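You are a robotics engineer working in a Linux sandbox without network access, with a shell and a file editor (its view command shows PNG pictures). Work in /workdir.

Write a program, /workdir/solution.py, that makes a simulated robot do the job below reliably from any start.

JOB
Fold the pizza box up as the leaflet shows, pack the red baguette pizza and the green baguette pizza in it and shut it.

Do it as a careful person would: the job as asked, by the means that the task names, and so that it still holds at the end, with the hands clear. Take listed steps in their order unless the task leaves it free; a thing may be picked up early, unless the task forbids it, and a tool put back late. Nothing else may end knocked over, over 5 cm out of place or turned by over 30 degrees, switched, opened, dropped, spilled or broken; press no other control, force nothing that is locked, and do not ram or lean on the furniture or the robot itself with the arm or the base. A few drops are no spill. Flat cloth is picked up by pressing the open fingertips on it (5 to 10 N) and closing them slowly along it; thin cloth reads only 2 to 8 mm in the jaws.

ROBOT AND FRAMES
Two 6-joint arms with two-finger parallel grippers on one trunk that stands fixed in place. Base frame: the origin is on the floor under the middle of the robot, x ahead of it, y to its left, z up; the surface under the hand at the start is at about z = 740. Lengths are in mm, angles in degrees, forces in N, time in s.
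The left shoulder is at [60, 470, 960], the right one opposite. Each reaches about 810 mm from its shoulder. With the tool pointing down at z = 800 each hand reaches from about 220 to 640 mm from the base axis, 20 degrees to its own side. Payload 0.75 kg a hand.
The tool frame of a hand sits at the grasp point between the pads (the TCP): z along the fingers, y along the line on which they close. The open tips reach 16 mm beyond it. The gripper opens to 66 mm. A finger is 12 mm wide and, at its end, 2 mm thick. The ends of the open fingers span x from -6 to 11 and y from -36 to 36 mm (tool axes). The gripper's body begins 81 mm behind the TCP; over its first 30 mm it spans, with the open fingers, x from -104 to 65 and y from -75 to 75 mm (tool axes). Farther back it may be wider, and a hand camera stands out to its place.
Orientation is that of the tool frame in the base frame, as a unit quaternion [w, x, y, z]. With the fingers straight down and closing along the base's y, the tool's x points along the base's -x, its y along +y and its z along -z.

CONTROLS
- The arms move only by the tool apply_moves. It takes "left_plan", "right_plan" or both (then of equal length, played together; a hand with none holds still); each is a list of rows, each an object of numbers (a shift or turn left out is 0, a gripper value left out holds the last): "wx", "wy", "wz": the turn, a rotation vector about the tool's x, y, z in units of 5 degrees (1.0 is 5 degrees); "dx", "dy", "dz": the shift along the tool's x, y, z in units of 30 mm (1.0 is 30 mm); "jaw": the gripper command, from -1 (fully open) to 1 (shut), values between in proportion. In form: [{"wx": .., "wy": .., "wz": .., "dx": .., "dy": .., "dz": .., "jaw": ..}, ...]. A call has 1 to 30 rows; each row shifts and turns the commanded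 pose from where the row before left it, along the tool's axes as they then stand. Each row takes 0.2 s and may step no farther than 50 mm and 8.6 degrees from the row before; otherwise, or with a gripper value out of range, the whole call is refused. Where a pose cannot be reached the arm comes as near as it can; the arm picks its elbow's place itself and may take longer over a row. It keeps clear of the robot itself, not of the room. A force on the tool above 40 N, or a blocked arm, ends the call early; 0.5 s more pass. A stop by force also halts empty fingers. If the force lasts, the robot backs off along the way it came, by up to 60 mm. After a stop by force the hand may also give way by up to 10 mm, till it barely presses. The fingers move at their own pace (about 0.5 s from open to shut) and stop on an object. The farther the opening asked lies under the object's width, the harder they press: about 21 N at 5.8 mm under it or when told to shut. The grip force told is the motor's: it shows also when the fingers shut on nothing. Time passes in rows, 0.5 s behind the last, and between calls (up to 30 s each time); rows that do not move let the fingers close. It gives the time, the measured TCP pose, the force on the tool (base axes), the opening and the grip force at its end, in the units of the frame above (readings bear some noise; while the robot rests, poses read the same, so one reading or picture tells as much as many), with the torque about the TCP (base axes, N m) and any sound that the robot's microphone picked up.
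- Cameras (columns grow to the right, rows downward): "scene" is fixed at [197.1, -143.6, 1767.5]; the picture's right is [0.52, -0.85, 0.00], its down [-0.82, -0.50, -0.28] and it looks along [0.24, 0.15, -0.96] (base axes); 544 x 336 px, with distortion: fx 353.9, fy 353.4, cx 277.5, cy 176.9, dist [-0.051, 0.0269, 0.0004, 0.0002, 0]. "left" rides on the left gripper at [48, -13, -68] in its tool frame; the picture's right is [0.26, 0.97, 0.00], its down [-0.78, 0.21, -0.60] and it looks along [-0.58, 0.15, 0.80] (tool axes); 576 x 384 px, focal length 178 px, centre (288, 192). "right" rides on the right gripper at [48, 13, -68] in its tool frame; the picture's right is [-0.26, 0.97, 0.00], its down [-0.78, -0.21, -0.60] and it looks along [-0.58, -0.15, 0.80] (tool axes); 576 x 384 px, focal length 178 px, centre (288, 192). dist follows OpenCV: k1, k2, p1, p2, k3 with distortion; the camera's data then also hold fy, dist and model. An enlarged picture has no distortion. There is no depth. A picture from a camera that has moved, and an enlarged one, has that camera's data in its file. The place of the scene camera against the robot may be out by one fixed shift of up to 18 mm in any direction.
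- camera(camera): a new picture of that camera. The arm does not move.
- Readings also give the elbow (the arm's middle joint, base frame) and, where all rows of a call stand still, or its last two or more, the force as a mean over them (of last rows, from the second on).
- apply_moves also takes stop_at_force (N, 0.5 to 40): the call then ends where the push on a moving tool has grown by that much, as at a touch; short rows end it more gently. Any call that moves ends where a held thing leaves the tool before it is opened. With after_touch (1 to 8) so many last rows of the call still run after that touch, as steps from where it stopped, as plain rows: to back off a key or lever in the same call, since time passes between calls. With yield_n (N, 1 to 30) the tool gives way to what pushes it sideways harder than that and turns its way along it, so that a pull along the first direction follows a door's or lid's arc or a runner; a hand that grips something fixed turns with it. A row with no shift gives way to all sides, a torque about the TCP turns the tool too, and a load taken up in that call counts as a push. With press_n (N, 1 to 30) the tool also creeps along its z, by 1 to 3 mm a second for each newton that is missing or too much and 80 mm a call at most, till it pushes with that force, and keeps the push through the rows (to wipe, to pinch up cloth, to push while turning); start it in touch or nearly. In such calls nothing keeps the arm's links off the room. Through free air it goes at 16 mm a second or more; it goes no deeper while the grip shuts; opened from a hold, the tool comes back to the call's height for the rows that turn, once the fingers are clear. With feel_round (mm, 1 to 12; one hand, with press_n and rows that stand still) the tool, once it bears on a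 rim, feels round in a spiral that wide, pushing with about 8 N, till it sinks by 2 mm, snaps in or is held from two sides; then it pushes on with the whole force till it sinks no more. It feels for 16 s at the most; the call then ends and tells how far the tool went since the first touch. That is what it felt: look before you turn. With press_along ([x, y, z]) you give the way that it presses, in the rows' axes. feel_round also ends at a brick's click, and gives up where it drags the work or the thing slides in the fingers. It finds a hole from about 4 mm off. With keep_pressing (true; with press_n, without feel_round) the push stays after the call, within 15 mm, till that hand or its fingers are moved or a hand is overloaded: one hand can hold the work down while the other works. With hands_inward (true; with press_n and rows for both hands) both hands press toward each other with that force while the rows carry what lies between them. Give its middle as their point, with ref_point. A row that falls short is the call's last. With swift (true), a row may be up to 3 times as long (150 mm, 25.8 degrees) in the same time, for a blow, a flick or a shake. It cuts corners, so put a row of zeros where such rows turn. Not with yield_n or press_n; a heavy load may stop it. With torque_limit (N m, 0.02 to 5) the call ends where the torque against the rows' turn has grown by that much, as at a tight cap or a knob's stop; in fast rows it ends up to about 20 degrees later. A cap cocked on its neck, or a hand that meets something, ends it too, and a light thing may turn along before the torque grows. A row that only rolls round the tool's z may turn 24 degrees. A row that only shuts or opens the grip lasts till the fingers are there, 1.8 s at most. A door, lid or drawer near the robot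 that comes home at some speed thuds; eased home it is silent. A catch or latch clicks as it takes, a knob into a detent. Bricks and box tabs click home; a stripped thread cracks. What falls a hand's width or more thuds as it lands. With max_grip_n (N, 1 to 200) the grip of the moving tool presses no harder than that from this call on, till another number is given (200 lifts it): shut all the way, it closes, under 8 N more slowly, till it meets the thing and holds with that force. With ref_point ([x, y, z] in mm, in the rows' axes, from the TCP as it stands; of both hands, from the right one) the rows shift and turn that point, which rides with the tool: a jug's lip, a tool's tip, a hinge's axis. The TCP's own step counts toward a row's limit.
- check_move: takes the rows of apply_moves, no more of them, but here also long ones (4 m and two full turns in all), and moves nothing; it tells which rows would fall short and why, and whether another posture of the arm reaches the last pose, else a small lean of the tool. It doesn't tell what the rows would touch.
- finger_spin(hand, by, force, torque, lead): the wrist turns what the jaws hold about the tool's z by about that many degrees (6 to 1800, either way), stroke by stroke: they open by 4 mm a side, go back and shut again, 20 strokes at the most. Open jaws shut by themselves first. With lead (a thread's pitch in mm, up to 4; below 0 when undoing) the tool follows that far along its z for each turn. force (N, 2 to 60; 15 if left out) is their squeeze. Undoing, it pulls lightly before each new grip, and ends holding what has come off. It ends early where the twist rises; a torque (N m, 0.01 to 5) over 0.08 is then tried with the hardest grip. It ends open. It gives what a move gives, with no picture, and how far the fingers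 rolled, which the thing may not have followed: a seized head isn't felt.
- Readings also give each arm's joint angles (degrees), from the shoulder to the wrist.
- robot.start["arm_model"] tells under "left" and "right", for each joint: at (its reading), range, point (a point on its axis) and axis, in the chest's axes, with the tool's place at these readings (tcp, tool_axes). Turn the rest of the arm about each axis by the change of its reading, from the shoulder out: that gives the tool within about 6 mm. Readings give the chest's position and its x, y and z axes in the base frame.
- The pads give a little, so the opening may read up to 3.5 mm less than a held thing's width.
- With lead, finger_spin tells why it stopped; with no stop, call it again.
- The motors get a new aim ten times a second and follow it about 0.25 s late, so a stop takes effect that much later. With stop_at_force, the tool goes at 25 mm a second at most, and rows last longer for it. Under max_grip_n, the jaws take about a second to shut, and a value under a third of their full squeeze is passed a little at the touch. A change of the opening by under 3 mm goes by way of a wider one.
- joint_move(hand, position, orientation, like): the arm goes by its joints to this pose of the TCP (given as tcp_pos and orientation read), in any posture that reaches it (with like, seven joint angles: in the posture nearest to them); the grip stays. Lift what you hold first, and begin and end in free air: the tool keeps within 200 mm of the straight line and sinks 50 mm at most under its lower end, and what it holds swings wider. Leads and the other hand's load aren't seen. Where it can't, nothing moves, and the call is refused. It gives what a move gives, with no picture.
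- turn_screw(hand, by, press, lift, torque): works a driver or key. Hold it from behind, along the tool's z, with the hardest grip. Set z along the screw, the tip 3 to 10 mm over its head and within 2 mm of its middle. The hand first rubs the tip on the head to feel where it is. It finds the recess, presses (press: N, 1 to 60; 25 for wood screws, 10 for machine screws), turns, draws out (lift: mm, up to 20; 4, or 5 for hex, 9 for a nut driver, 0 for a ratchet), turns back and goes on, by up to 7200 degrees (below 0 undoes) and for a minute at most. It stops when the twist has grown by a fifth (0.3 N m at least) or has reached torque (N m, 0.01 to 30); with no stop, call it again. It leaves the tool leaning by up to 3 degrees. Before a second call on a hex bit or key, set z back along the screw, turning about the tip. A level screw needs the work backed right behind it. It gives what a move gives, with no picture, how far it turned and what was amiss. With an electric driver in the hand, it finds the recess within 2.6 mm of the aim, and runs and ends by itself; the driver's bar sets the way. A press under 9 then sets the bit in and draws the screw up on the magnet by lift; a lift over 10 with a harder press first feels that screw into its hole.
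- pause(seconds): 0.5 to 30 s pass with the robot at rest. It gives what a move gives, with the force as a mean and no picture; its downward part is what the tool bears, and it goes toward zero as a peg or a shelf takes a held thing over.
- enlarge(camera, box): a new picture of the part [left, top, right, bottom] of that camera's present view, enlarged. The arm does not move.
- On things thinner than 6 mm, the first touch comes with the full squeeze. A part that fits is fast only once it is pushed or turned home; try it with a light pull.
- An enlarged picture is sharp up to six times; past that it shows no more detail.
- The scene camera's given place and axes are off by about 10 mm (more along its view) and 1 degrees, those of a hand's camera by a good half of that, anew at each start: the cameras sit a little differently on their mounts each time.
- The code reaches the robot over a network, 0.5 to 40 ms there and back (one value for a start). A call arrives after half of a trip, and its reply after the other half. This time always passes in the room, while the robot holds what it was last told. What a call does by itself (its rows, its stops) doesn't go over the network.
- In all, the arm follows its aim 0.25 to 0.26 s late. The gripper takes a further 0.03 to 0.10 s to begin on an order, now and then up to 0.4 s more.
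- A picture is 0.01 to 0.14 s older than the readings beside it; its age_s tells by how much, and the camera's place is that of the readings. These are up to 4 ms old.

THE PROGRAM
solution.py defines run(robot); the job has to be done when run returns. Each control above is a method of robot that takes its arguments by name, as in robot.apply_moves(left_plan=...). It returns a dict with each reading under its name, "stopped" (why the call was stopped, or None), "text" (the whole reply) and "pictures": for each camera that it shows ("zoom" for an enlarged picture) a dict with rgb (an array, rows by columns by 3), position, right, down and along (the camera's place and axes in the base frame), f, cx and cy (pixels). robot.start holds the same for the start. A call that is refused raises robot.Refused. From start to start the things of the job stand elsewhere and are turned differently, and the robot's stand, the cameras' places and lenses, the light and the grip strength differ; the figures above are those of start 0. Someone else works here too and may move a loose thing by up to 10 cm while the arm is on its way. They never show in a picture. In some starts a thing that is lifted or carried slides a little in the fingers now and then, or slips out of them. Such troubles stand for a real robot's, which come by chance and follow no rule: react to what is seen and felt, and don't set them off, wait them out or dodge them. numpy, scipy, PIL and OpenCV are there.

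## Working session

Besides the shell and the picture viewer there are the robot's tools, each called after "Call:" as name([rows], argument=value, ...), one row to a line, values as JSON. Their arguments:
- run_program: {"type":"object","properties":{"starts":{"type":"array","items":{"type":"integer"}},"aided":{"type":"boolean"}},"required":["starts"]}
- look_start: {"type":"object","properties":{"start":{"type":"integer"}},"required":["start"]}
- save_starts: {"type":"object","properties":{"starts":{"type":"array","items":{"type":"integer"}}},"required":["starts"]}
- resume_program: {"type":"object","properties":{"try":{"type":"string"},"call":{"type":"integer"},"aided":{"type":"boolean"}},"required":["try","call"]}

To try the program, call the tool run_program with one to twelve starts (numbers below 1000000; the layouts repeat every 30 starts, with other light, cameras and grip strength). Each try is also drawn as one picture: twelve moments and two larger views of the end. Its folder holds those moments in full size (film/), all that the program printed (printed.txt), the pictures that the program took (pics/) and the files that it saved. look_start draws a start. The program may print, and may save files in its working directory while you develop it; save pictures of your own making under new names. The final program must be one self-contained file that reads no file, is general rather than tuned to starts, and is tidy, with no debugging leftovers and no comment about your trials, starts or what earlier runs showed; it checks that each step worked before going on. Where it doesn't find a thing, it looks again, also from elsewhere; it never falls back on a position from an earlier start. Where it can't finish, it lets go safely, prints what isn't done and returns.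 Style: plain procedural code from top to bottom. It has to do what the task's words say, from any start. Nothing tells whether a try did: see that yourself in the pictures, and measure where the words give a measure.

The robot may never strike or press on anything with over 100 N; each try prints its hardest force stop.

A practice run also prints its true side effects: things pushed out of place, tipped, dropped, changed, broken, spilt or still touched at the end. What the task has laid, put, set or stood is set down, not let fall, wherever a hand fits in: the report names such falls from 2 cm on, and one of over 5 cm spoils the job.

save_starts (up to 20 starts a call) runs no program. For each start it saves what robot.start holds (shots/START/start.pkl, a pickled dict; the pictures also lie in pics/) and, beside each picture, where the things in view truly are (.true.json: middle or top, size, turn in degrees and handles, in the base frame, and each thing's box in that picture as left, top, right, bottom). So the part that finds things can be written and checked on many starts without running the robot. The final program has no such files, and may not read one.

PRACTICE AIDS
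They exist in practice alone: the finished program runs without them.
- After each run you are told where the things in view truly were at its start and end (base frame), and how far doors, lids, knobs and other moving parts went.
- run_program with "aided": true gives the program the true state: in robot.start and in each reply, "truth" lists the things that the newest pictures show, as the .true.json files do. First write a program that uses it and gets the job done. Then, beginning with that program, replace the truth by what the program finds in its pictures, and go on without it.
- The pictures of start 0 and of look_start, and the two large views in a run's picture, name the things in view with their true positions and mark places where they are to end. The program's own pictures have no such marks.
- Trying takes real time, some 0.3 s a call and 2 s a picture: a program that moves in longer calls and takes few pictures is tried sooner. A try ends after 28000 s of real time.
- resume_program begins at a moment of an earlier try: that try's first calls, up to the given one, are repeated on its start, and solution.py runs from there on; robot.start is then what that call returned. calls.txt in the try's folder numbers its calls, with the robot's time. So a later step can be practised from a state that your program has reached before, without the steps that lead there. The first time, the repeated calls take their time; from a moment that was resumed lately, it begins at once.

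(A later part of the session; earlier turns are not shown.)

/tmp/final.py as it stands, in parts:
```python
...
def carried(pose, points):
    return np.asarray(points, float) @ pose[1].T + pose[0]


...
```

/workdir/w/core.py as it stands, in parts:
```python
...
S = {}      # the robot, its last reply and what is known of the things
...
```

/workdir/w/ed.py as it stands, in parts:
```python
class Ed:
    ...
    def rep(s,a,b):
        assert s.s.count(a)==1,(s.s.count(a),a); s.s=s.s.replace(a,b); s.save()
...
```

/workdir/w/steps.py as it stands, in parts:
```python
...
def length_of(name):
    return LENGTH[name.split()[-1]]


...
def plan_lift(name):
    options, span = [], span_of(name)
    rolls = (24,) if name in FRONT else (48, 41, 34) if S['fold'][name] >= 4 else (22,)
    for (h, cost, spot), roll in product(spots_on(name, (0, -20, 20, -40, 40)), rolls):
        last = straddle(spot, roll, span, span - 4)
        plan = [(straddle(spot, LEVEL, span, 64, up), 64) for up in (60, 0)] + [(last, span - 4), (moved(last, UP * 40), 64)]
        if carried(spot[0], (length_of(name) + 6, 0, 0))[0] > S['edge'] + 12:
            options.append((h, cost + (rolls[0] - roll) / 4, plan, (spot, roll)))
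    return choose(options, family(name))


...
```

```bash
cd /workdir/w; cat job.py; cat dev.py; cat e0.py; cat mk2.sh
```

```text
# ---------------------------------------------------------------- the job

HANDY = vec(400, 100, 0)    # the place of the box that suits both arms best


def remoteness(box):
    return np.linalg.norm((numbers_of(box) - HANDY) * (1, 1, 2)) / 25


STATIONS = sorted(map(box_pose, product(range(355, 476, 15), range(55, 281, 15), range(-30, 31, 10))), key=remoteness)


def worth_of(box, plan, details):
    """How well a step could be done with the box at a place."""
    here, S['box'] = S['box'], box
    try:
        return min(plan(*details)[0], AMPLE) - remoteness(box)
    except Trouble:
        return -99
    finally:
        S['box'] = here


def free_stations():
    """The places to which the box can slide without touching anything or leaving the table."""
    dots = in_box(box_dots())
    things = np.r_[S['things'], low_things()]
    tree = cKDTree(things[:, :3])

    def clearance(box):
        points = carried(box, dots)
        distance, k = tree.query(points, distance_upper_bound=60)
        return min((distance - np.r_[things[:, 3], 0][k]).min(), points[:, 0].min() - 175)

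    present = clearance(S['box'])
    for box in STATIONS:
        if carried(box, DOTS['base'])[:, 0].min() > S['edge'] + 3 and clearance(box) > 12:
            far = np.linalg.norm((numbers_of(box) - box_numbers()) * (1, 1, 5))
            if all(clearance(between(S['box'], box, d / far)) > min(8, present - 1 + d / 10) for d in np.arange(12, far, 12)):
                yield box


def make_room(plan, details):
    """Slides the box to a place where a step can be done clearly better, if there is one."""
    best, goal = worth_of(S['box'], plan, details) + 2.5, None
    if best >= AMPLE or max(S['fold'][name] for name in SIDES) < 50:
        return
    survey(picture('scene'))
    for k, box in enumerate(free_stations()):
        if best >= AMPLE - remoteness(box) or k > (12 if best > -50 else 150):
            break
        worth = worth_of(box, plan, details)
        if worth > best and worth_of(S['box'], plan_drag, [box]) > -99:
            best, goal = worth, box
    if goal:
        attempt(plan_drag, drag, goal)


def attempt(plan, step, *details):
    """Does a step, gets clear if it fails, and looks at what came of it. Tells whether it went through."""
    before, tried = dict(S['fold']), len(S['tried'])
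    try:
        step(plan(*details), *details)
    except (Trouble, S['robot'].Refused) as trouble:
        print(f"{step.__name__.replace('_', ' ')}: {trouble}")
        S['tried'] += S['tried'][tried:][-1:] * 3 * ('fell short' in str(trouble))
        withdraw()
        look(before, 4, [name for name in PANELS if name in details[:1] and before[name] >= 4])
        return False
    del S['tried'][tried:]
    look(before, 20)
    return True


def perform(plan, step, *details):
    make_room(plan, details)
    return attempt(plan, step, *details)


def crease(name, angle, enough):
    """Folds a panel over till it stays at enough of an angle by itself."""
    needed = 29    # how high it has to stand for the fingers to close on it
    for _ in until(lambda: S['fold'][name] >= enough, 12, f'the {name} does not stay folded'):
        rest = S['fold'][name]
        if rest < needed:
            perform(plan_lift, lift, name)
        elif not perform(plan_bend, bend, name, angle):
            needed = min(45, rest + 3)


def stand_up(name, angle, enough):
    """Presses a creased panel well over, a little farther each time, till it stands upright by itself."""
    upright = lambda less: S['set'].get(name, 0) > 87 and S['fold'][name] > enough - less
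    more = 0
    for _ in range(9):
        if more < 8 and not upright(more):
            crease(name, 110, 50)
            more += 2 * perform(plan_overfold, overfold, name, angle + more)
    if not upright(8):
        raise Trouble(f'the {name} does not stand upright')


def fold_sides():
    for name in sorted(SIDES, key=lambda name: -worth_of(S['box'], plan_lift, [name])):
        crease(name, 110, 52)
    for name in SIDES:
        stand_up(name, 152, 72)


def fold_ears():
    for name in EARS:
        for _ in until(lambda: S['fold'][name] > 68, 6, f'the {name} does not stay folded'):
            crease(PANELS[name][0], 90, 58)
            perform(plan_ear, fold_ear, name)


def fold_front():
    for _ in until(lambda: S['fold']['front wall'] > 30, 8, 'the front wall does not stay up'):
        perform(plan_lift, lift, 'inner wall')
        if S['fold']['inner wall'] > 1.5:
            perform(plan_front, raise_front)
    for _ in until(lambda: wall_doubled() and tabs_home(), 8, 'the front wall does not lock'):
        for name in () if wall_doubled() else SIDES:    # they sag, and the wall only closes over the ears of upright sides
            perform(plan_bend, bend, name, 90)
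        perform(plan_wall, fold_wall)
    perform(plan_wall_top, press_wall_top)
    S['fold'].update(dict.fromkeys(FRONT, 90))
    S['fixed'] = FRONT


def fold_lid():
    """The wings and the flap are creased while the table still backs the lid. Then the lid goes up."""
    for name in WINGS:
        stand_up(name, 155, 88)
    crease('flap', 108, 54)
    for _ in until(lambda: S['fold']['back wall'] > 32, 8, 'the lid does not stay up'):
        if S['fold']['back wall'] < 16:
            perform(plan_lid_lift, lift_lid)
        else:
            perform(plan_lid, raise_lid)


def all_packed():
    """Looks for the pizzas, and notes those that lie well in the box."""
    S['packed'] = {}
    for name in PIZZAS:
        find_pizza(name)
    for name in PIZZAS:
        if fits_in(place_of(name)):
            S['packed'][name] = place_of(name)
            del S['pizzas'][name]
    return not S['pizzas']


def pack_pizzas():
    for _ in until(all_packed, 10, 'the pizzas do not lie in the box'):
        perform(plan_pack, pack, next(name for name in PIZZAS if name in S['pizzas']))


def shut_box():
    shut = lambda: S['fold']['back wall'] > 80 and S['fold']['back wall'] + S['fold']['lid'] > 174
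    for _ in until(shut, 5, 'the lid does not stay shut'):
        perform(plan_shutting, shut_lid)


STAGES = [('find the blank', calibrate), ('fold the sides up', fold_sides), ('fold the ears in', fold_ears),
          ('fold and lock the front wall', fold_front), ('fold the lid', fold_lid), ('pack the pizzas', pack_pizzas),
          ('shut the box', shut_box)]


def run(robot):
    done = 0
    try:
        begin(robot)
        for _, stage in STAGES:
            stage()
            done += 1
        print('The box is folded, packed and shut.')
    except Exception as trouble:
        withdraw()
        print(f"{trouble}. Not done: {', '.join(words for words, _ in STAGES[done:])}.")


# ================================================================ DEV ONLY
import pickle, os, base64, zlib, traceback
np.set_printoptions(precision=1,suppress=True,linewidth=200)
TRUE={'near side':'left side','far side':'right side','near front ear':'left front ear','far front ear':'right front ear','near back ear':'left back ear','far back ear':'right back ear','front wall':'front wall','wall top':'wall top','inner wall':'inner wall','back wall':'back wall','lid':'lid','near wing':'left lid wing','far wing':'right lid wing','flap':'lid flap'}
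SHORT=dict(zip(TRUE,'ns fs nfe ffe nbe fbe F T I B lid nw fw flap'.split()))
D={'calls':0,'watch':0}
import time
class Counted:
    def __init__(s,r): s.r=r; s.start=dict(r.start); s.Refused=r.Refused
    def __getattr__(s,n):
        f=getattr(s.r,n)
        def g(**k):
            t=time.time(); D['calls']+=1; r=f(**k); D['time']=r.get('time_s',D.get('time'))
            e=D.setdefault('timing',{}).setdefault(n,[0,0]); e[0]+=1; e[1]+=time.time()-t; return r
        return g
def seen(reply):
    if 'truth' in reply:
        t=reply['truth']; t=t['things'] if isinstance(t,dict) else t
        D.setdefault('T',{}).update({x['name']:x for x in t}); D['fresh']={x['name'] for x in t}
_note=note
def note(r):
    _note(r); seen(r)
    D.setdefault('log',[]).append(({h:(ARM[h]['q'],ARM[h]['push'],ARM[h]['tip'],ARM[h]['sent']) for h in ARM if 'push' in ARM[h]},{k:v for k,v in r.items() if k not in ('pictures','truth')},S.get('box')))
    for l in r['text'].split('\n'):
        if not l.startswith(('left_','right_','time_s','chest')) and l.strip() and any(w in l for w in ('short','sound','click','hear','thud')): say('TEXT',l[:120])
    if r['stopped']: say('STOP',D['calls'],r['stopped'][:90].replace('stopped in ','').replace('the force on the tool passed its limit','40 N').split(';')[0])
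def fb(h): return (force(h)@S['box'][1]).round(0).astype(int).tolist()
def tb(h): return in_box(tip_now(h))
def zoom(at=None,size=240):
    sc=D.get('sc') or S['robot'].camera(camera='scene')['pictures']['scene']; D['sc']={k:v for k,v in sc.items() if k!='rgb'}
    eye=(vec(*sc['position']),np.array([sc['right'],sc['down'],sc['along']]).T); at=box_point(0,60,20) if at is None else at
    c,d=project(sc,eye,at[None]); c=c[0]; w=size*sc['f']/d[0]*1.6
    r=S['robot'].enlarge(camera='scene',box=[int(x) for x in (max(0,c[0]-w),max(0,c[1]-w*.62),min(544,c[0]+w),min(336,c[1]+w*.62))]); seen(r); return r
def truth_text(changed=False):
    if 'T' not in D: return ''
    T=D['T']; b=T.get('pizza box',{}); o=[]; last=D.setdefault('shown',{})
    for n,t in TRUE.items():
        k='pizza box '+t
        if k in T and (abs(T[k]['now']-last.get(n,0))>1.5 if changed else abs(T[k]['now'])>1.5): o.append(f"{SHORT[n]}={T[k]['now']:.0f}{'' if k in D['fresh'] else '?'}"); last[n]=T[k]['now']
    return ('' if changed else f"{[int(x) for x in b.get('centre',[])]} {b.get('yaw')} ")+(f"t{b.get('tilt')} " if b.get('tilt') else '')+' '.join(o)
def ints(x): return ','.join(str(int(round(v))) for v in x)
def watch(h,tag=''):
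    if D.get('op') in ZOOM: zoom(tip_now(h),170)
    seen(S['reply'])
    e=in_box(wanted(h)[0])-in_box(true_pose(h)[0])
    log(' ',h[0],tag if isinstance(tag,str) else round(tag),ints(tb(h)),'e',ints(e),'f',ints(fb(h)),'o',ints((S['reply'][h+'_opening'],S['reply'][h+'_finger_force'])),truth_text(True))
def true_box():
    T=D['T']; b=T['pizza box']; a=[];w=[]
    for n in ('front wall','back wall','near side','far side'):
        k='pizza box '+TRUE[n]
        if k in D['fresh'] and k in T:
            x=T[k]['axis']; d=PANELS[n][2]; a.append(np.degrees(np.arctan2(x[1],x[0])-np.arctan2(-d[0],d[1])))
            p=np.array(T[k]['pivot'][:2])-b['centre'][:2]; a.append(np.degrees(np.arctan2(p[1],p[0])-np.arctan2(d[1],d[0])))
    y=b['yaw']+np.mean([0]+[(x-b['yaw']+180)%360-180 for x in a])
    return vec(b['centre'][0],b['centre'][1],y)
ZOOM=(); STOP_AT=None
def log(*a):
    with open('log.txt','a') as f: _print(*a,file=f)
_print=print
QUIET=True
def print(*a,**k):
    log(*a)
    if not QUIET or str(a[0]).startswith(('EXC','END','DONE','halt')): _print(*a,**k)
def say(*a): print('  ',*a)
def report():
    last=D.setdefault('last',{}); o=' '.join(f'{SHORT[n]}={a:.0f}' for n,a in S['fold'].items() if abs(a-last.get(n,0))>3.5)
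    last.update({n:a for n,a in S['fold'].items() if abs(a-last.get(n,0))>3.5}); e=''
    if 'T' in D and 'pizza box' in D['T']:
        d=box_numbers()-true_box(); D.setdefault('delta',d*(1,1,0)); d=d-D['delta']
        bad=[f"{SHORT[n]}:{D['T']['pizza box '+t]['now']:.0f}/{S['fold'][n]:.0f}" for n,t in TRUE.items() if 'pizza box '+t in D['fresh'] and abs(D['T']['pizza box '+t]['now']-S['fold'][n])>4.5]
        if np.abs(d).max()>2.2: bad.append(f'pose {d}')
        if bad: e=' !'+' '.join(bad)
        log('TRUE',truth_text())
    return f"{ints(box_numbers())} q{S.get('share',0)*100:.0f} {o}{e}"
_attempt=attempt
def attempt(plan,step,*d):
    checkpoint(); c=D['calls']; D['op']=step.__name__; tag=[step.__name__.split('_')[-1]]+[SHORT.get(x,x) if isinstance(x,str) else '' for x in d[:1]]
    log('BEGIN',c,*tag)
    def planned(*d):
        e=plan(*d); h=e[1][0] if isinstance(e[1][0],str) else e[1][1][0]; tag.append(f'{h[0]}{e[0]:.0f}'); return e
    try: ok=_attempt(planned,step,*d)
    finally:
        if 'check' in S: log('check',S.pop('check'))
        print(f'c{c}',*tag,report(),flush=True)
        if step is pack: say('z',S.get('z'),'m%.2f'%S.get('match',0),[numbers_of(p) for p in S['packed'].values()])
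    D['ops']=D.get('ops',0)+1
    if STOP_AT and STOP_AT(): raise SystemExit
    return ok
def checkpoint():
    st={'pictures':{k:dict(v,rgb=v['rgb'].shape) for k,v in S['robot'].start['pictures'].items()}}
    s={k:v for k,v in S.items() if k!='robot'}; s['reply']={k:v for k,v in S['reply'].items() if k not in ('pictures','truth')}
    st=(s,ARM,{k:v for k,v in D.items() if k!='log'},st)
    open(f"ck_{D['calls']}.txt",'w').write(base64.b64encode(zlib.compress(pickle.dumps(st))).decode())
def restore(robot):
    s,a,d,st=pickle.loads(zlib.decompress(base64.b64decode(CK))); S.update(tried=[],fixed=(),press={},inspected={},doubted=np.zeros(3)); S.update(s,robot=robot); ARM.update({h:{'firmness':2.6,'sure':True,**a[h]} for h in a}); D.update(d); D['ops']=0
    for v in st['pictures'].values(): v['rgb']=np.zeros(v['rgb'],np.uint8)
    robot.start=st
_all_packed=all_packed
def all_packed():
    r=_all_packed(); log('PIZZAS',{n:ints(numbers_of(p)) for n,p in S['packed'].items()},{n:ints(numbers_of(p)) for n,p in S['pizzas'].items()},
        [(n[:3],ints(t['centre']),ints(in_box(vec(*t['centre']))),round(t['yaw'])) for n,t in D.get('T',{}).items() if 'baguette' in n and 'centre' in t]); return r
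def first(): pass
def run(robot):
    robot=Counted(robot); t0=time.time()
    try:
        if CK: restore(robot); first()
        else: begin(robot); seen(robot.start); D['stage']=0
        for D['stage'] in range(D['stage'],len(STAGES)):
            STAGES[D['stage']][1]()
            if D['stage']==0: c=S['calibration']; print('cal',c[0],'%.2f %.2f'%c[1:3],ints(c[3]),'edge',S['edge'],list(S['pizzas']),'%.0fs'%(time.time()-t0))
        print('DONE')
    except SystemExit: checkpoint(); print('halt',D['calls'])
    except Exception as e:
        print('EXC',repr(e),[(f.name,f.lineno) for f in traceback.extract_tb(e.__traceback__)][1:])
        try: zoom(); print(truth_text())
        except Exception: pass
    finally:
        pickle.dump(D.get('log'),open('log.pkl','wb')); log(D.get('timing'))
        print('END %.0fs'%(time.time()-t0),'cpu %.0f'%time.process_time(),'sim',D.get('time'),'calls',D['calls'])
STOP_AT=lambda: D['ops']>70
#!/bin/bash
# mk2.sh [runs/X/ck_N.txt] files...
cd /workdir
CK=""; if [[ $1 == *ck_* ]]; then CK=$(cat $1); shift; fi
(cat w/core.py w/model.py w/sight.py w/steps.py; cat w/job.py 2>/dev/null; cat w/dev.py; echo "CK='$CK'"; cat "$@") > solution.py; python3 -m py_compile solution.py
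```

```bash
cd /workdir/w; sed -n 338,478p steps.py; cat model.py
```

```text
    return choose(options, list(PANELS))


def drag(chosen, goal):
    """Takes the box by a standing side and slides it to a new place."""
    _, (h, _, _, (spot, name)), _, hover = chosen
    there = ride(goal, ride(inverse(S['box']), pinch(*spot, 0, grab(h, spot, name, hover))))
    size = max(np.linalg.norm(there[0] - wanted(h)[0]) / 10, np.linalg.norm(turn_of(wanted(h)[1].T @ there[1])) / 2)
    move(h, moved(wanted(h), UP * 3), moved(there, UP * 3), rows=2 + int(size / 2))
    trim(h)
    move(h, there, rows=2)
    S['box'] = goal
    let_go(h, name, np.zeros(3))


# ---------------------------------------------------------------- ears

def ear_steps(name, lean, slant, flip):
    """The outer fingertip sweeps the ear round, low down, so that the side hardly gives way. The last step leads back."""
    side = PANELS[name][0]
    out, inward = box_dir(*PANELS[name][2], 0), -box_dir(*PANELS[side][2], 0)
    tool = axes(-(UP * cos(slant) + inward * sin(slant)) * cos(lean) - out * sin(lean),
                (inward * cos(slant) - UP * sin(slant)) * flip)
    corner = box_point(PANELS[side][1][0], PANELS[name][1][1], 17), np.eye(3)
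    first, last = S['fold'][name] - 32, (120 if name in FRONT_EARS else 135) + 12 * (S['fold'][name] > 30)
    return [(placed(corner, 44 * (out * cos(a) + inward * sin(a)), tool, -flip * 31), 62,
             (inward * cos(a) - out * sin(a)) * 3 * (a > first + 20))
            for a in [*np.linspace(first, last, 2 * int((last - first) / 38) + 3), 70]]


def plan_ear(name):
    options = []
    for h, lean, slant, flip in product(HANDS, (10, 22, 32, 42), (-14, -7, 0, 7), (1, -1)):
        steps = ear_steps(name, lean, slant, flip)
        plan = [(moved(steps[0][0], UP * 55), 62)] + [step[:2] for step in steps[::2] + steps[-1:]]
        options.append((h, abs(lean - 25) / 10 + abs(slant + 11) / 4, plan + [(moved(steps[-1][0], UP * 65), 62)], steps))
    return choose_pair(options, [name], [PANELS[name][0]])


def fold_ear(chosen, name):
    _, (_, (h, _, _, steps), _, hover), hold = chosen
    hold_base(hold)
    join_in(h, hover, 62)
    settle_on(h, steps[0][0], UP * 45)
    follow(2, **{h: steps[1:-1]})
    dwell(6)
    watch(h, 'held')
    move(h, steps[-3][0], steps[-1][0], moved(steps[-1][0], UP * 65), push=np.zeros(3), rows=3)
    S['fold'].update({name: 85, PANELS[name][0]: min(S['fold'][PANELS[name][0]] - 2, 82)})
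    stop_holding(other(h))


# ---------------------------------------------------------------- the front wall

FRONT_PATH = [  # the three folds, the place pushed, the hand's slant, its push, and the outer finger's place
    (42, 0, 4, 36, 32, 0, 140), (56, 2, 6, 32, 32, 1, 140), (70, 3, 8, 26, 32, 2, 140), (83, 4, 8, 21, 32, 3, 140),
    (91, 16, 10, 19, 32, 7, 140), (91, 34, 10, 19, 32, 8, 140), (91, 54, 10, 19, 32, 8, 140), (91, 74, 11, 21, 30, 8, 20),
    (91, 92, 14, 25, 25, 7, 6), (91, 97, 28, 31, 18, 7, 3), (91, 97, 44, 36, 10, 7, 2), (91, 97, 57, 40, 4, 8, 2),
    (91, 97, 63, 42, 2, 8, 2)]


def raising_steps(frame, lean, flip):
    """The outer finger slides under the lifted edge, swings the front wall up and lets it sink back."""
    pose = lambda x, z: placed(frame, vec(x, 0, z), jaws_along_x(-38, lean, flip), flip * 35)
    steps = [(pose(x, -1.5), 66, -frame[1][:, 0] * push - UP * 2) for x, push in ((122, 0), (108, 0), (98, 2))]
    for a in range(8, 100, 11):
        steps.append((pose(90 * cos(a), 90 * sin(a)), 66, frame[1] @ vec(-sin(a), 0, cos(a)) * min(4.5, a / 6)))
    return steps + [(pose(r * cos(a), r * sin(a)), 66, np.zeros(3)) for a, r in ((75, 90), (58, 90), (42, 90), (28, 150))]


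def wall_doubled():
    """The front wall only stays upright with its inner wall down."""
    return S['fold']['front wall'] > 75


def wall_steps(frame, lean, flip):
    """The inner finger pushes the panels up, over and down. The outer one stays in front of the wall.

    If the panels already form a hook, the jaws slide over it and the outer finger stands the wall up."""
    pose = lambda point, slant, y: placed(frame, point, jaws_along_x(-slant, lean, flip), flip * y)
    now, steps = vec(*[S['fold'][name] for name in FRONT]), []
    hooked = now[1] + now[2] > 75
    if wall_doubled():
        return [(pose(vec(10, 0, z), 2, 15), 30, np.zeros(3)) for z in (75, 55, 40, 26, 14)]
    for wall in np.linspace(min(now[0], 88) - 16, 91, 5) if hooked else ():
        R = rot_y(-wall)
        steps.append((pose(R @ vec(33, 0, -CARD / 2), min(122 - wall, 66), 30), 60, frame[1] @ R[:, 2] * 5 * (wall > now[0])))
    for *fold, out, slant, push, ahead in FRONT_PATH:
        if hooked and fold[1] + fold[2] < now[1] + now[2]:
            continue
        wall, top, inner = fold[0], *(np.maximum(fold[1:], now[1:]) if fold[1] < 74 else fold[1:])
        R = rot_y(-wall - top - inner)
        point = rot_y(-wall) @ vec(53.5, 0, 0) + rot_y(-wall - top) @ vec(6.6, 0, 0) + R @ vec(out, 0, -2)
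        opening = 66 if ahead > 66 else min(66, (ahead - point[0]) / cos(slant))
        steps.append((pose(point, slant, -opening / 2), opening, frame[1] @ np.minimum(R[:, 2], UP) * push))
    return steps


def round_wall(frame, lean, flip, opening, height=11):
    """The pose with the fingertips low on the double wall and the outer finger against its front."""
    return placed(frame, vec(CARD / 2, 0, height), jaws_along_x(-2, lean, flip), flip * opening / 2)


def front_spots(alongs=(0, -18, 18)):
    for h, along, lean, flip in product(HANDS, alongs, (0, -15, 15, -30, 30), (1, -1)):
        yield h, abs(lean) / 10 + abs(along) / 15, (ride(crease_frame('front wall'), (vec(0, along, 0), np.eye(3))), lean, flip)


def plan_front():
    options = []
    for h, cost, spot in front_spots():
        steps = raising_steps(*spot)
        options.append((h, cost, [(moved(steps[0][0], UP * 60), 66)] + [step[:2] for step in steps[::3]], steps))
    return choose_pair(options, FRONT, FRONT_EARS, panel_balls(FRONT, {'front wall': 96}))


def raise_front(chosen):
    _, (_, (h, _, _, steps), _, hover), hold = chosen
    hold_base(hold)
    join_in(h, hover, 66)
    settle_on(h, moved(steps[0][0], UP * 3), UP * 8)
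    follow(2, most=28, **{h: steps[:-4]})
    dwell(4)
    follow(4, **{h: steps[-4:]})
    S['fold']['front wall'] = 50
    stop_holding(other(h))


def seating_options(h):
    for u, lean, heading, flip in product((-76, -55, 55, 76), (15, 30, 42), range(0, 360, 45), (1, -1)):
        pose = placed(S['box'], vec(u, -91.5, 57), rot_z(heading) @ rot_y(lean) @ rot_z(-heading) @ jaws_along_x(0, 0, flip))
        yield h, lean / 12, [(moved(pose, UP * 25 - pose[1][:, 2] * 15), 0), (pose, 0)], pose


def plan_wall_at(along):
    options = []
    for h, cost, spot in front_spots([along]):
        steps = wall_steps(*spot)
        plan = [(moved(steps[0][0], box_dir(0, -30, 25)), 66)] + [step[:2] for step in steps[::2]] + [(round_wall(*spot, 12), 12)]
        options.append((h, cost, plan, (steps, spot)))
    merit, work, hold = choose_pair(options, FRONT, FRONT_EARS, panel_balls(FRONT, dict(zip(FRONT, (91, 74, 11)))))


# ---------------------------------------------------------------- the box's panels

def mirrored(half):
    return half + [(-u, v) for u, v in half[::-1]]


def make_panels():
    """For each panel: its parent, the middle of its crease, the way it lies from there, and its flat outline."""
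    panels = {
        'base': (None, None, None, mirrored([(91.5, -96.5), (91.5, 96.5)])),
        'front wall': ('base', (0, -96.5), (0, -1), mirrored([(92.3, -150), (92.3, -96.5)])),
        'wall top': ('front wall', (0, -150), (0, -1), mirrored([(89, -156.6), (89, -150)])),
        'inner wall': ('wall top', (0, -156.6), (0, -1), mirrored(HALF_OUTLINE[1:7])),
        'back wall': ('base', (0, 96.5), (0, 1), mirrored([(92, 96.5), (92, 149.7)])),
        'lid': ('back wall', (0, 149.7), (0, 1), mirrored([(87.2, 149.7), (87.2, 333)])),
        'flap': ('lid', (0, 333), (0, 1), mirrored([(83, 333), (71, 378.5)]))}
    side = [(91.5, -93.3), (144.7, -93.3), (144.7, 93.3), (91.5, 93.3)]
    ear = [(143, 93.3), (143, 133), (133, 153), (95.2, 153), (95.2, 93.3)]
    for s, where in ((-1, 'near'), (1, 'far')):
        panels[where + ' side'] = 'base', (s * 91.5, 0), (s, 0), [(s * u, v) for u, v in side[::s]]
        panels[where + ' wing'] = 'lid', (s * 87.2, 250), (s, 0), [(s * u, v) for u, v in HALF_OUTLINE[25:33][::s]]
        for f, end in ((-1, ' front ear'), (1, ' back ear')):
            panels[where + end] = where + ' side', (s * 119, f * 93.3), (0, f), [(s * u, f * v) for u, v in ear[::s * f]]
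    return panels


PANELS = make_panels()


def family(name):
    """A panel and those that hang on it."""
    return [name] + [n for child in PANELS if PANELS[child][0] == name for n in family(child)]


def crease_frame(name, fold=None):
    """At the middle of a crease: x the way the panel would lie unfolded, z out of the parent's inner face."""
    parent, point, out, _ = PANELS[name]
    return ride(panel_pose(parent, fold), (vec(*point, CARD / 2), np.c_[vec(*out, 0), vec(-out[1], out[0], 0), UP]))


def panel_pose(name, fold=None):
    """Where a panel's flat coordinates lie now, or would lie with some folds changed."""
    parent, point, out, _ = PANELS[name]
    if parent is None:
        return S['box']
    R = turn(vec(out[1], -out[0], 0) * {**S['fold'], **(fold or {})}[name])
    point = vec(*point, CARD / 2)
    return ride(panel_pose(parent, fold), (point - R @ point, R))


def carried(pose, points):
    return np.asarray(points, float) @ pose[1].T + pose[0]


def panel_dots(name, step=10):
    """Points all over a flat panel."""
    outline = np.float32(PANELS[name][3])
    low, high = outline.min(0), outline.max(0)
    us, vs = (np.linspace(a, b, int((b - a) / step) + 2) for a, b in zip(low, high))
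    return np.array([(u, v, CARD / 2) for u in us for v in vs if cv2.pointPolygonTest(outline, (u, v), True) > -1])


DOTS = {name: panel_dots(name) for name in PANELS}


# ---------------------------------------------------------------- room to move in
# Hands, arms and obstacles are sets of balls: rows of x, y, z and radius.

FINGER = [(1.5, 1, 11, 5), (1, 5, -4, 10), (-7, 10, -22, 11), (9, 10, -22, 11), (-14, 16, -50, 15), (14, 16, -50, 15)]
PALM = ([(x, y, -86, 14) for x in (-6, 6) for y in (-62, -40, -20, 0, 20, 40, 62)]
        + [(x, y, z, 2) for x in (-17, 17) for y in (-74, 74) for z in (-74, -98)]
        + [(-5, 0, -118, 36), (42, 0, -135, 24), (-80, 0, -120, 26), (-100, 0, -122, 26), (0, 0, -165, 36)])
FINGERS = 2 * len(FINGER)
PIZZA = [(x, y, 8) for x in (-11, 11) for y in range(-60, 61, 15)]
EASY = 12       # room to spare (mm or degrees) beyond which a plan gets no better
AMPLE = 8       # a merit that needs no bettering


def balls(h, q, opening):
    p, R, elbow, wrist = chain(ARM[h]['root'], q)
    hand = np.array([(x, s * (opening / 2 + y), z, r) for s in (1, -1) for x, y, z, r in FINGER]
                    + PALM + [(52, 13 * SIGN[h], -86, 15)])
    hand[:, :3] = carried((p, R), hand[:, :3])
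    return np.r_[hand, np.c_[np.linspace(wrist, elbow, 6), np.full(6, 42)]]


def balls_now(h):
    return balls(h, ARM[h]['q'], S['reply'][h + '_opening'])


def whole_arm(h, q):
    upper = np.linspace(chain(ARM[h]['root'], q)[2], ARM[h]['root'] - UP * 60, 8)
    return np.r_[balls(h, q, 66), np.c_[upper, np.full(8, 50)]]


def other(h):
    return HANDS[1 - HANDS.index(h)]


def gap(a, b):
    return (cdist(a[:, :3], b[:, :3]) - a[:, 3:] - b[:, 3]).min()


def panel_balls(names, fold=None):
    dots = np.concatenate([carried(panel_pose(n, fold), DOTS[n]) for n in names])
    dots = dots[dots[:, 2] > TABLE + 4]
    return np.c_[dots, np.full(len(dots), 2)]


def low_things():
    pizzas = [np.c_[carried(pizza, PIZZA), np.full(len(PIZZA), 11)] for pizza in S['pizzas'].values()]
    return np.concatenate([np.c_[S['clutter'], np.full((len(S['clutter']), 2), (TABLE + 7, 5))]] + pizzas)


def obstacles(without=()):
    """The box, less some panels, and the other things on the table."""
    box = panel_balls([n for n in PANELS if n == 'base' or n not in without])
    return np.concatenate([box, S['things']] + ([] if 'pizzas' in without else [low_things()]))


def off_plinth(body):
    x, _, z, r = body.T
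    return (np.hypot(np.maximum(x - 178, 0), np.maximum(z - 840, 0)) - r).min()


def room(body, things):
    """How far balls are from the table, the robot's own plinth and the things."""
    return min((body[:, 2] - body[:, 3]).min() - TABLE, off_plinth(body), gap(body, things))


def rate(h, plan, things, spared):
    """Ease (under 0 if impossible), swept balls and first joint angles of a plan.

    A plan is a list of (pose, opening). The arm must stay clear of the things, the fingers only of the spared ones."""
    if max(np.linalg.norm(p - R[:, 2] * HAND_LENGTH - shoulder(h)) for (p, R), _ in plan) > 605:
        return -1, None, None
    steps = plan[:1]
    for (a, _), (b, opening) in zip(plan, plan[1:]):
        n = int(max(np.linalg.norm(b[0] - a[0]) / 70, np.linalg.norm(turn_of(a[1].T @ b[1])) / 20)) + 1
        steps += [(between(a, b, k / n), opening) for k in range(1, n)] + [(b, opening)]
    q, ease, swept, qs = vec(0, 0, 90, 0, 60, 0), EASY, [], []
    for pose, opening in steps:
        q, margin = joints_for(h, pose, q)
        ease = min(ease, margin, abs(q[4]) - 8, 60 - np.abs(q - qs[-1]).max() if qs else EASY)
        if ease <= 0:
            return -1, None, None
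        qs.append(q)
    for q, (_, opening) in zip(qs, steps):
        swept.append(balls(h, q, opening))
        fingers, arm = np.split(swept[-1], [FINGERS])
        ease = min(ease, room(arm, things) + 2, gap(fingers, spared) + 4, off_plinth(fingers) - 4)
        if ease <= 0:
            return -1, None, None
    return ease, np.concatenate(swept), qs[0]


def ranked(options, moving=(), touched=(), also=np.zeros((0, 4))):
    """Options are (hand, cost, plan, anything). Yields (merit, option, balls, joint angles), the best first.

    Postures from which a step has failed count for less."""
    found, things, spared = [], np.r_[obstacles(moving), also], np.r_[obstacles((*moving, *touched)), also]
    for option in sorted(options, key=lambda option: option[1]):
        while found and found[-1][0] >= EASY - option[1]:
            yield found.pop()
        ease, swept, q = rate(option[0], option[2], things, spared)
        if ease > 0:
            ease -= sum(np.abs(q - failed).max() < 4 for failed in S['tried'])
            found = sorted(found + [(ease - option[1], option, swept, q)], key=lambda entry: entry[0])
    yield from found[::-1]


def choose(options, moving, touched=()):
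    for entry in ranked(options, moving, touched):
        return entry
    raise Trouble(f'no hand can get at the {moving[0]}')


def backed_off(h, q, rise, back):
    """A posture higher up and back along the fingers, in a list that is empty if there is none."""
    p, R = pose_of(h, q)
    there, margin = joints_for(h, (p + UP * rise - R[:, 2] * back, R), q)
    return [there] if rise and margin > 2 and np.abs(there - q).max() < 60 else []


def travel(h, goal, opening):
    """Brings the hand to the goal's joint angles, round the box, the things and the other arm."""
    things, start = np.r_[obstacles(), balls_now(other(h)) + (0, 0, 0, 4)], ARM[h]['q']
    free = lambda q: room(balls(h, q, opening), things)
    enough, best = min(25, free(start) - 1, free(goal) - 1), (-np.inf, None)
    for middle, off in product(([], [ARM[h]['park']]), ((0, 0), (60, 0), (25, 60), (130, 0), (60, 110), (220, 0))):
        way = swing(h, *backed_off(h, start, *off), *middle, *backed_off(h, goal, *off), goal, opening=opening)
        best = max(best, (min(free(q) for q, _, _ in way), way), key=lambda entry: entry[0])
        if best[0] >= enough:
            break
    if best[0] < min(enough, 3):
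        raise Trouble(f'the {h} hand finds no free way')
    sweep(h, best[1] + [(goal, opening, None)])


def until(done, tries, what):
    """Counts the tries till something is done."""
    for k in range(tries):
        if done():
            return
        yield k
    if not done():
        raise Trouble(what)


def parked(h):
    return np.abs(ARM[h]['q'] - ARM[h]['park']).max() < 1


def park(*hands):
    for h in hands or sorted(HANDS, key=lambda h: -wanted(h)[0][2]):
        for k in until(lambda: parked(h), 5, f'the {h} hand cannot get clear'):
            ARM[h]['bias'] = np.zeros(6)
            with suppress(Trouble):
                shift(h, UP * 25 - wanted(h)[1][:, 2] * 10) if k else None
            with suppress(Trouble):
                travel(h, ARM[h]['park'], 66)


def placed(frame, point, R, y=0):
    """The pose with axes R that has the lowest end of the fingers, y from their middle, at a point. All in a frame."""
    R = frame[1] @ R
    tip = vec(1.5 - 5.5 * np.clip(6 * R[2, 0], -1, 1), y, 16)
    return carried(frame, point) - R @ tip, R


def moved(pose, by):
    return pose[0] + by, pose[1]


def jaws_along_x(roll, lean, flip):
    """Fingers down and closing along x (the tool's y is flip * x), leaning about x, then rolled toward -x."""
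    return rot_y(-roll) @ rot_x(lean) @ axes(-UP, vec(flip, 0, 0))
```

```bash
cd /workdir; python3 - <<'E'
exec(open('/workdir/w/ed.py').read())
e=Ed('steps')
e.rep("""        if carried(spot[0], (length_of(name) + 6, 0, 0))[0] > S['edge'] + 12:
            options.append((h, cost + (rolls[0] - roll) / 4, plan, (spot, roll)))
""","""        spare = carried(spot[0], (length_of(name) + 6, 0, 0))[0] - S['edge']    # the outer finger needs the table under it
        if spare > 10:
            options.append((h, cost + (rolls[0] - roll) / 4 + max(0, 22 - spare) / 1.5, plan, (spot, roll)))
""")
E
cat w/ed.py; grep -n "spare" w/steps.py; cat w/mock.py | head -60; (time python3 w/mock.py 0 9) 2>&1 | tail -70
```

```text
class Ed:
    def __init__(s,f): s.p=f'/workdir/w/{f}.py'; s.s=open(s.p).read()
    def rep(s,a,b):
        assert s.s.count(a)==1,(s.s.count(a),a); s.s=s.s.replace(a,b); s.save()
    def cut(s,a,b,new):
        i=s.s.index(a); j=s.s.index(b,i); s.s=s.s[:i]+new+s.s[j:]; s.save()
    def save(s): open(s.p,'w').write(s.s)
165:        spare = carried(spot[0], (length_of(name) + 6, 0, 0))[0] - S['edge']    # the outer finger needs the table under it
166:        if spare > 10:
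167:            options.append((h, cost + (rolls[0] - roll) / 4 + max(0, 22 - spare) / 1.5, plan, (spot, roll)))
# runs the whole job on a kinematic mock: mock.py s ...
import pickle,time,sys,json,os
os.makedirs('/tmp/mock%d'%os.getpid(),exist_ok=True); os.chdir('/tmp/mock%d'%os.getpid())
exec(''.join(open(f'/workdir/w/{f}.py').read() for f in 'core model sight steps job dev'.split())); CK=''; QUIET=False
class Mock:
    class Refused(Exception): pass
    def __init__(s,st):
        s.start=st; S['reply']=st; s.pose={h:read_pose(h) for h in HANDS}; s.q={h:read_joints(h) for h in HANDS}; s.o=dict.fromkeys(HANDS,66.)
    def reply(s):
        r=dict(text='click click' if D.get('op')=='fold_wall' else '',stopped=None,time_s=0)
        for h in HANDS:
            x,y,z,w=Rotation.from_matrix(s.pose[h][1]).as_quat(); q=s.q[h]; g=SIGN[h]
            r.update({h+'_tcp_pos':s.pose[h][0],h+'_orientation':[w,x,y,z],h+'_joint angles':[g*q[0],q[1],0,q[2],g*q[3],q[4],g*q[5]],h+'_opening':s.o[h],h+'_finger_force':17,h+'_ft_force':-ARM.get(h,{}).get('push',np.zeros(3)),h+'_wrist_torque':[0,0,0]})
        return r
    def joint_move(s,hand,position,orientation,like):
        w,x,y,z=orientation; s.pose[hand]=vec(*position),Rotation.from_quat([x,y,z,w]).as_matrix(); j=like; g=SIGN[hand]; s.q[hand]=vec(g*j[0],j[1],j[3],g*j[4],j[5],g*j[6]); return s.reply()
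    def pause(s,seconds): return s.reply()
    def apply_moves(s,**k):
        json.dumps(k)
        for h in HANDS:
            rows=k.get(h+'_plan',[]); assert len(rows)<=30
            for r in rows:
                s.pose[h]=ride(s.pose[h],(vec(r['dx'],r['dy'],r['dz'])*30,turn(vec(r['wx'],r['wy'],r['wz'])*5)))
                s.q[h],m=solve_chain(shoulder(h),s.pose[h],s.q[h])
                if m<-3: say('SHORT',D.get('op'),h,round(m))
                if 'jaw' in r: s.o[h]=max((1-r['jaw'])*33,{'lift':length_of(D['name']) if D.get('op')=='lift' else 0,'pack':42}.get(D.get('op'),2.5) if D.get('op') else 0)
        return s.reply()
def give(h,q,push): return np.zeros(6)
def calibrate():
    for h in HANDS: ARM[h].update(park=rest_places(h)[0],firmness=2.6)
    t=json.load(open(f'/workdir/shots/{START}/pics/000_scene.true.json')); t=t['things'] if isinstance(t,dict) else t; T={x['name']:x for x in t}
    pic=develop('scene',S['robot'].start['pictures']['scene']); S['box']=spot_box(pic,220,60)
    eye,m=match_blank(pic,S['box']); b=T['pizza box']; S['box']=box_pose((*b['centre'][:2],b['yaw'])); pic['eye']=ride(S['box'],eye)
    S['packed']={'red':0,'green':0}; _survey(pic); S['packed']={}
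    a,b=T['red baguette pizza'],T['green baguette pizza']; b=T.get('serving board',dict(centre=np.add(a['centre'],b['centre'])/2,yaw=a['yaw'])); P=box_pose((*b['centre'][:2],b['yaw']))
    ring=[(x,y,0) for x in np.linspace(-70,70,24) for y in (-95,95)]+[(x,y,0) for x in (-70,70) for y in np.linspace(-95,95,32)]
    S['clutter']=np.r_[S['clutter'][S['clutter'][:,1]>S['box'][0][1]+200],carried(P,ring)[:,:2]]
    for n in PIZZAS: t=T[n+' baguette pizza']; S['pizzas'][n]=(vec(*t['centre'][:2],752),rot_z(t['yaw']))
    go(**{h: swing(h, ARM[h]['park'], opening=66) for h in HANDS}); S['calibration']=0,0,0,box_numbers()
STAGES[0]=('',calibrate); _survey=survey
survey=picture=find_pizza=inspect_pizza=check_unmoved=lambda *a:0
def look(*a): park(); S['fold'].update({n:np.float64(a) for n,a in S['fold'].items()})
def find_pizza(n):
    if n not in S['pizzas']: S['pizzas'][n]=ride(S['box'],D['pk'][n])
_ap=all_packed
def all_packed():
    D['pk']=dict(S['packed']); return _ap()
_a2=attempt
def attempt(plan,step,*d):
    D['name']=d[0] if d else ''; ok=_a2(plan,step,*d); D['op']=None; return ok
checkpoint=lambda:0
OUT=[]
def _print(*a,file=None,**k):
    if not file: OUT.append(' '.join(map(str,a)))
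for START in map(int,sys.argv[1:]):
    S.clear(); ARM.clear(); D.clear(); D.update(calls=0); OUT[:]=[]; t=time.process_time()
    run(Mock(pickle.load(open(f'/workdir/shots/{START}/start.pkl','rb'))))
    o=[]
    for l in OUT:
        w=l.split()
0 [cal 0 0.00 0.00 417,54,12 edge 258.0 ['red', 'green'] 1s] liftns:l4 liftns:l4 >400,100,0 [TEXT click click] >415,100,0 >400,100,-10 packred:r2 packgreen:r3 [DONE] [END 39s cpu 41 sim 0 calls 630] 40s
9 [cal 0 0.00 0.00 494,224,12 edge 258.0 ['red', 'green'] 1s] >430,190,0 >385,190,0 >385,190,-10 >400,190,0 frontr-0:r-0 >400,100,0 [TEXT click click] >415,100,0 >400,100,-10 packred:r2 packgreen:r2 [DONE] [END 50s cpu 91 sim 0 calls 654] 51s

real	1m30.986s
user	1m30.068s
sys	0m1.369s
```

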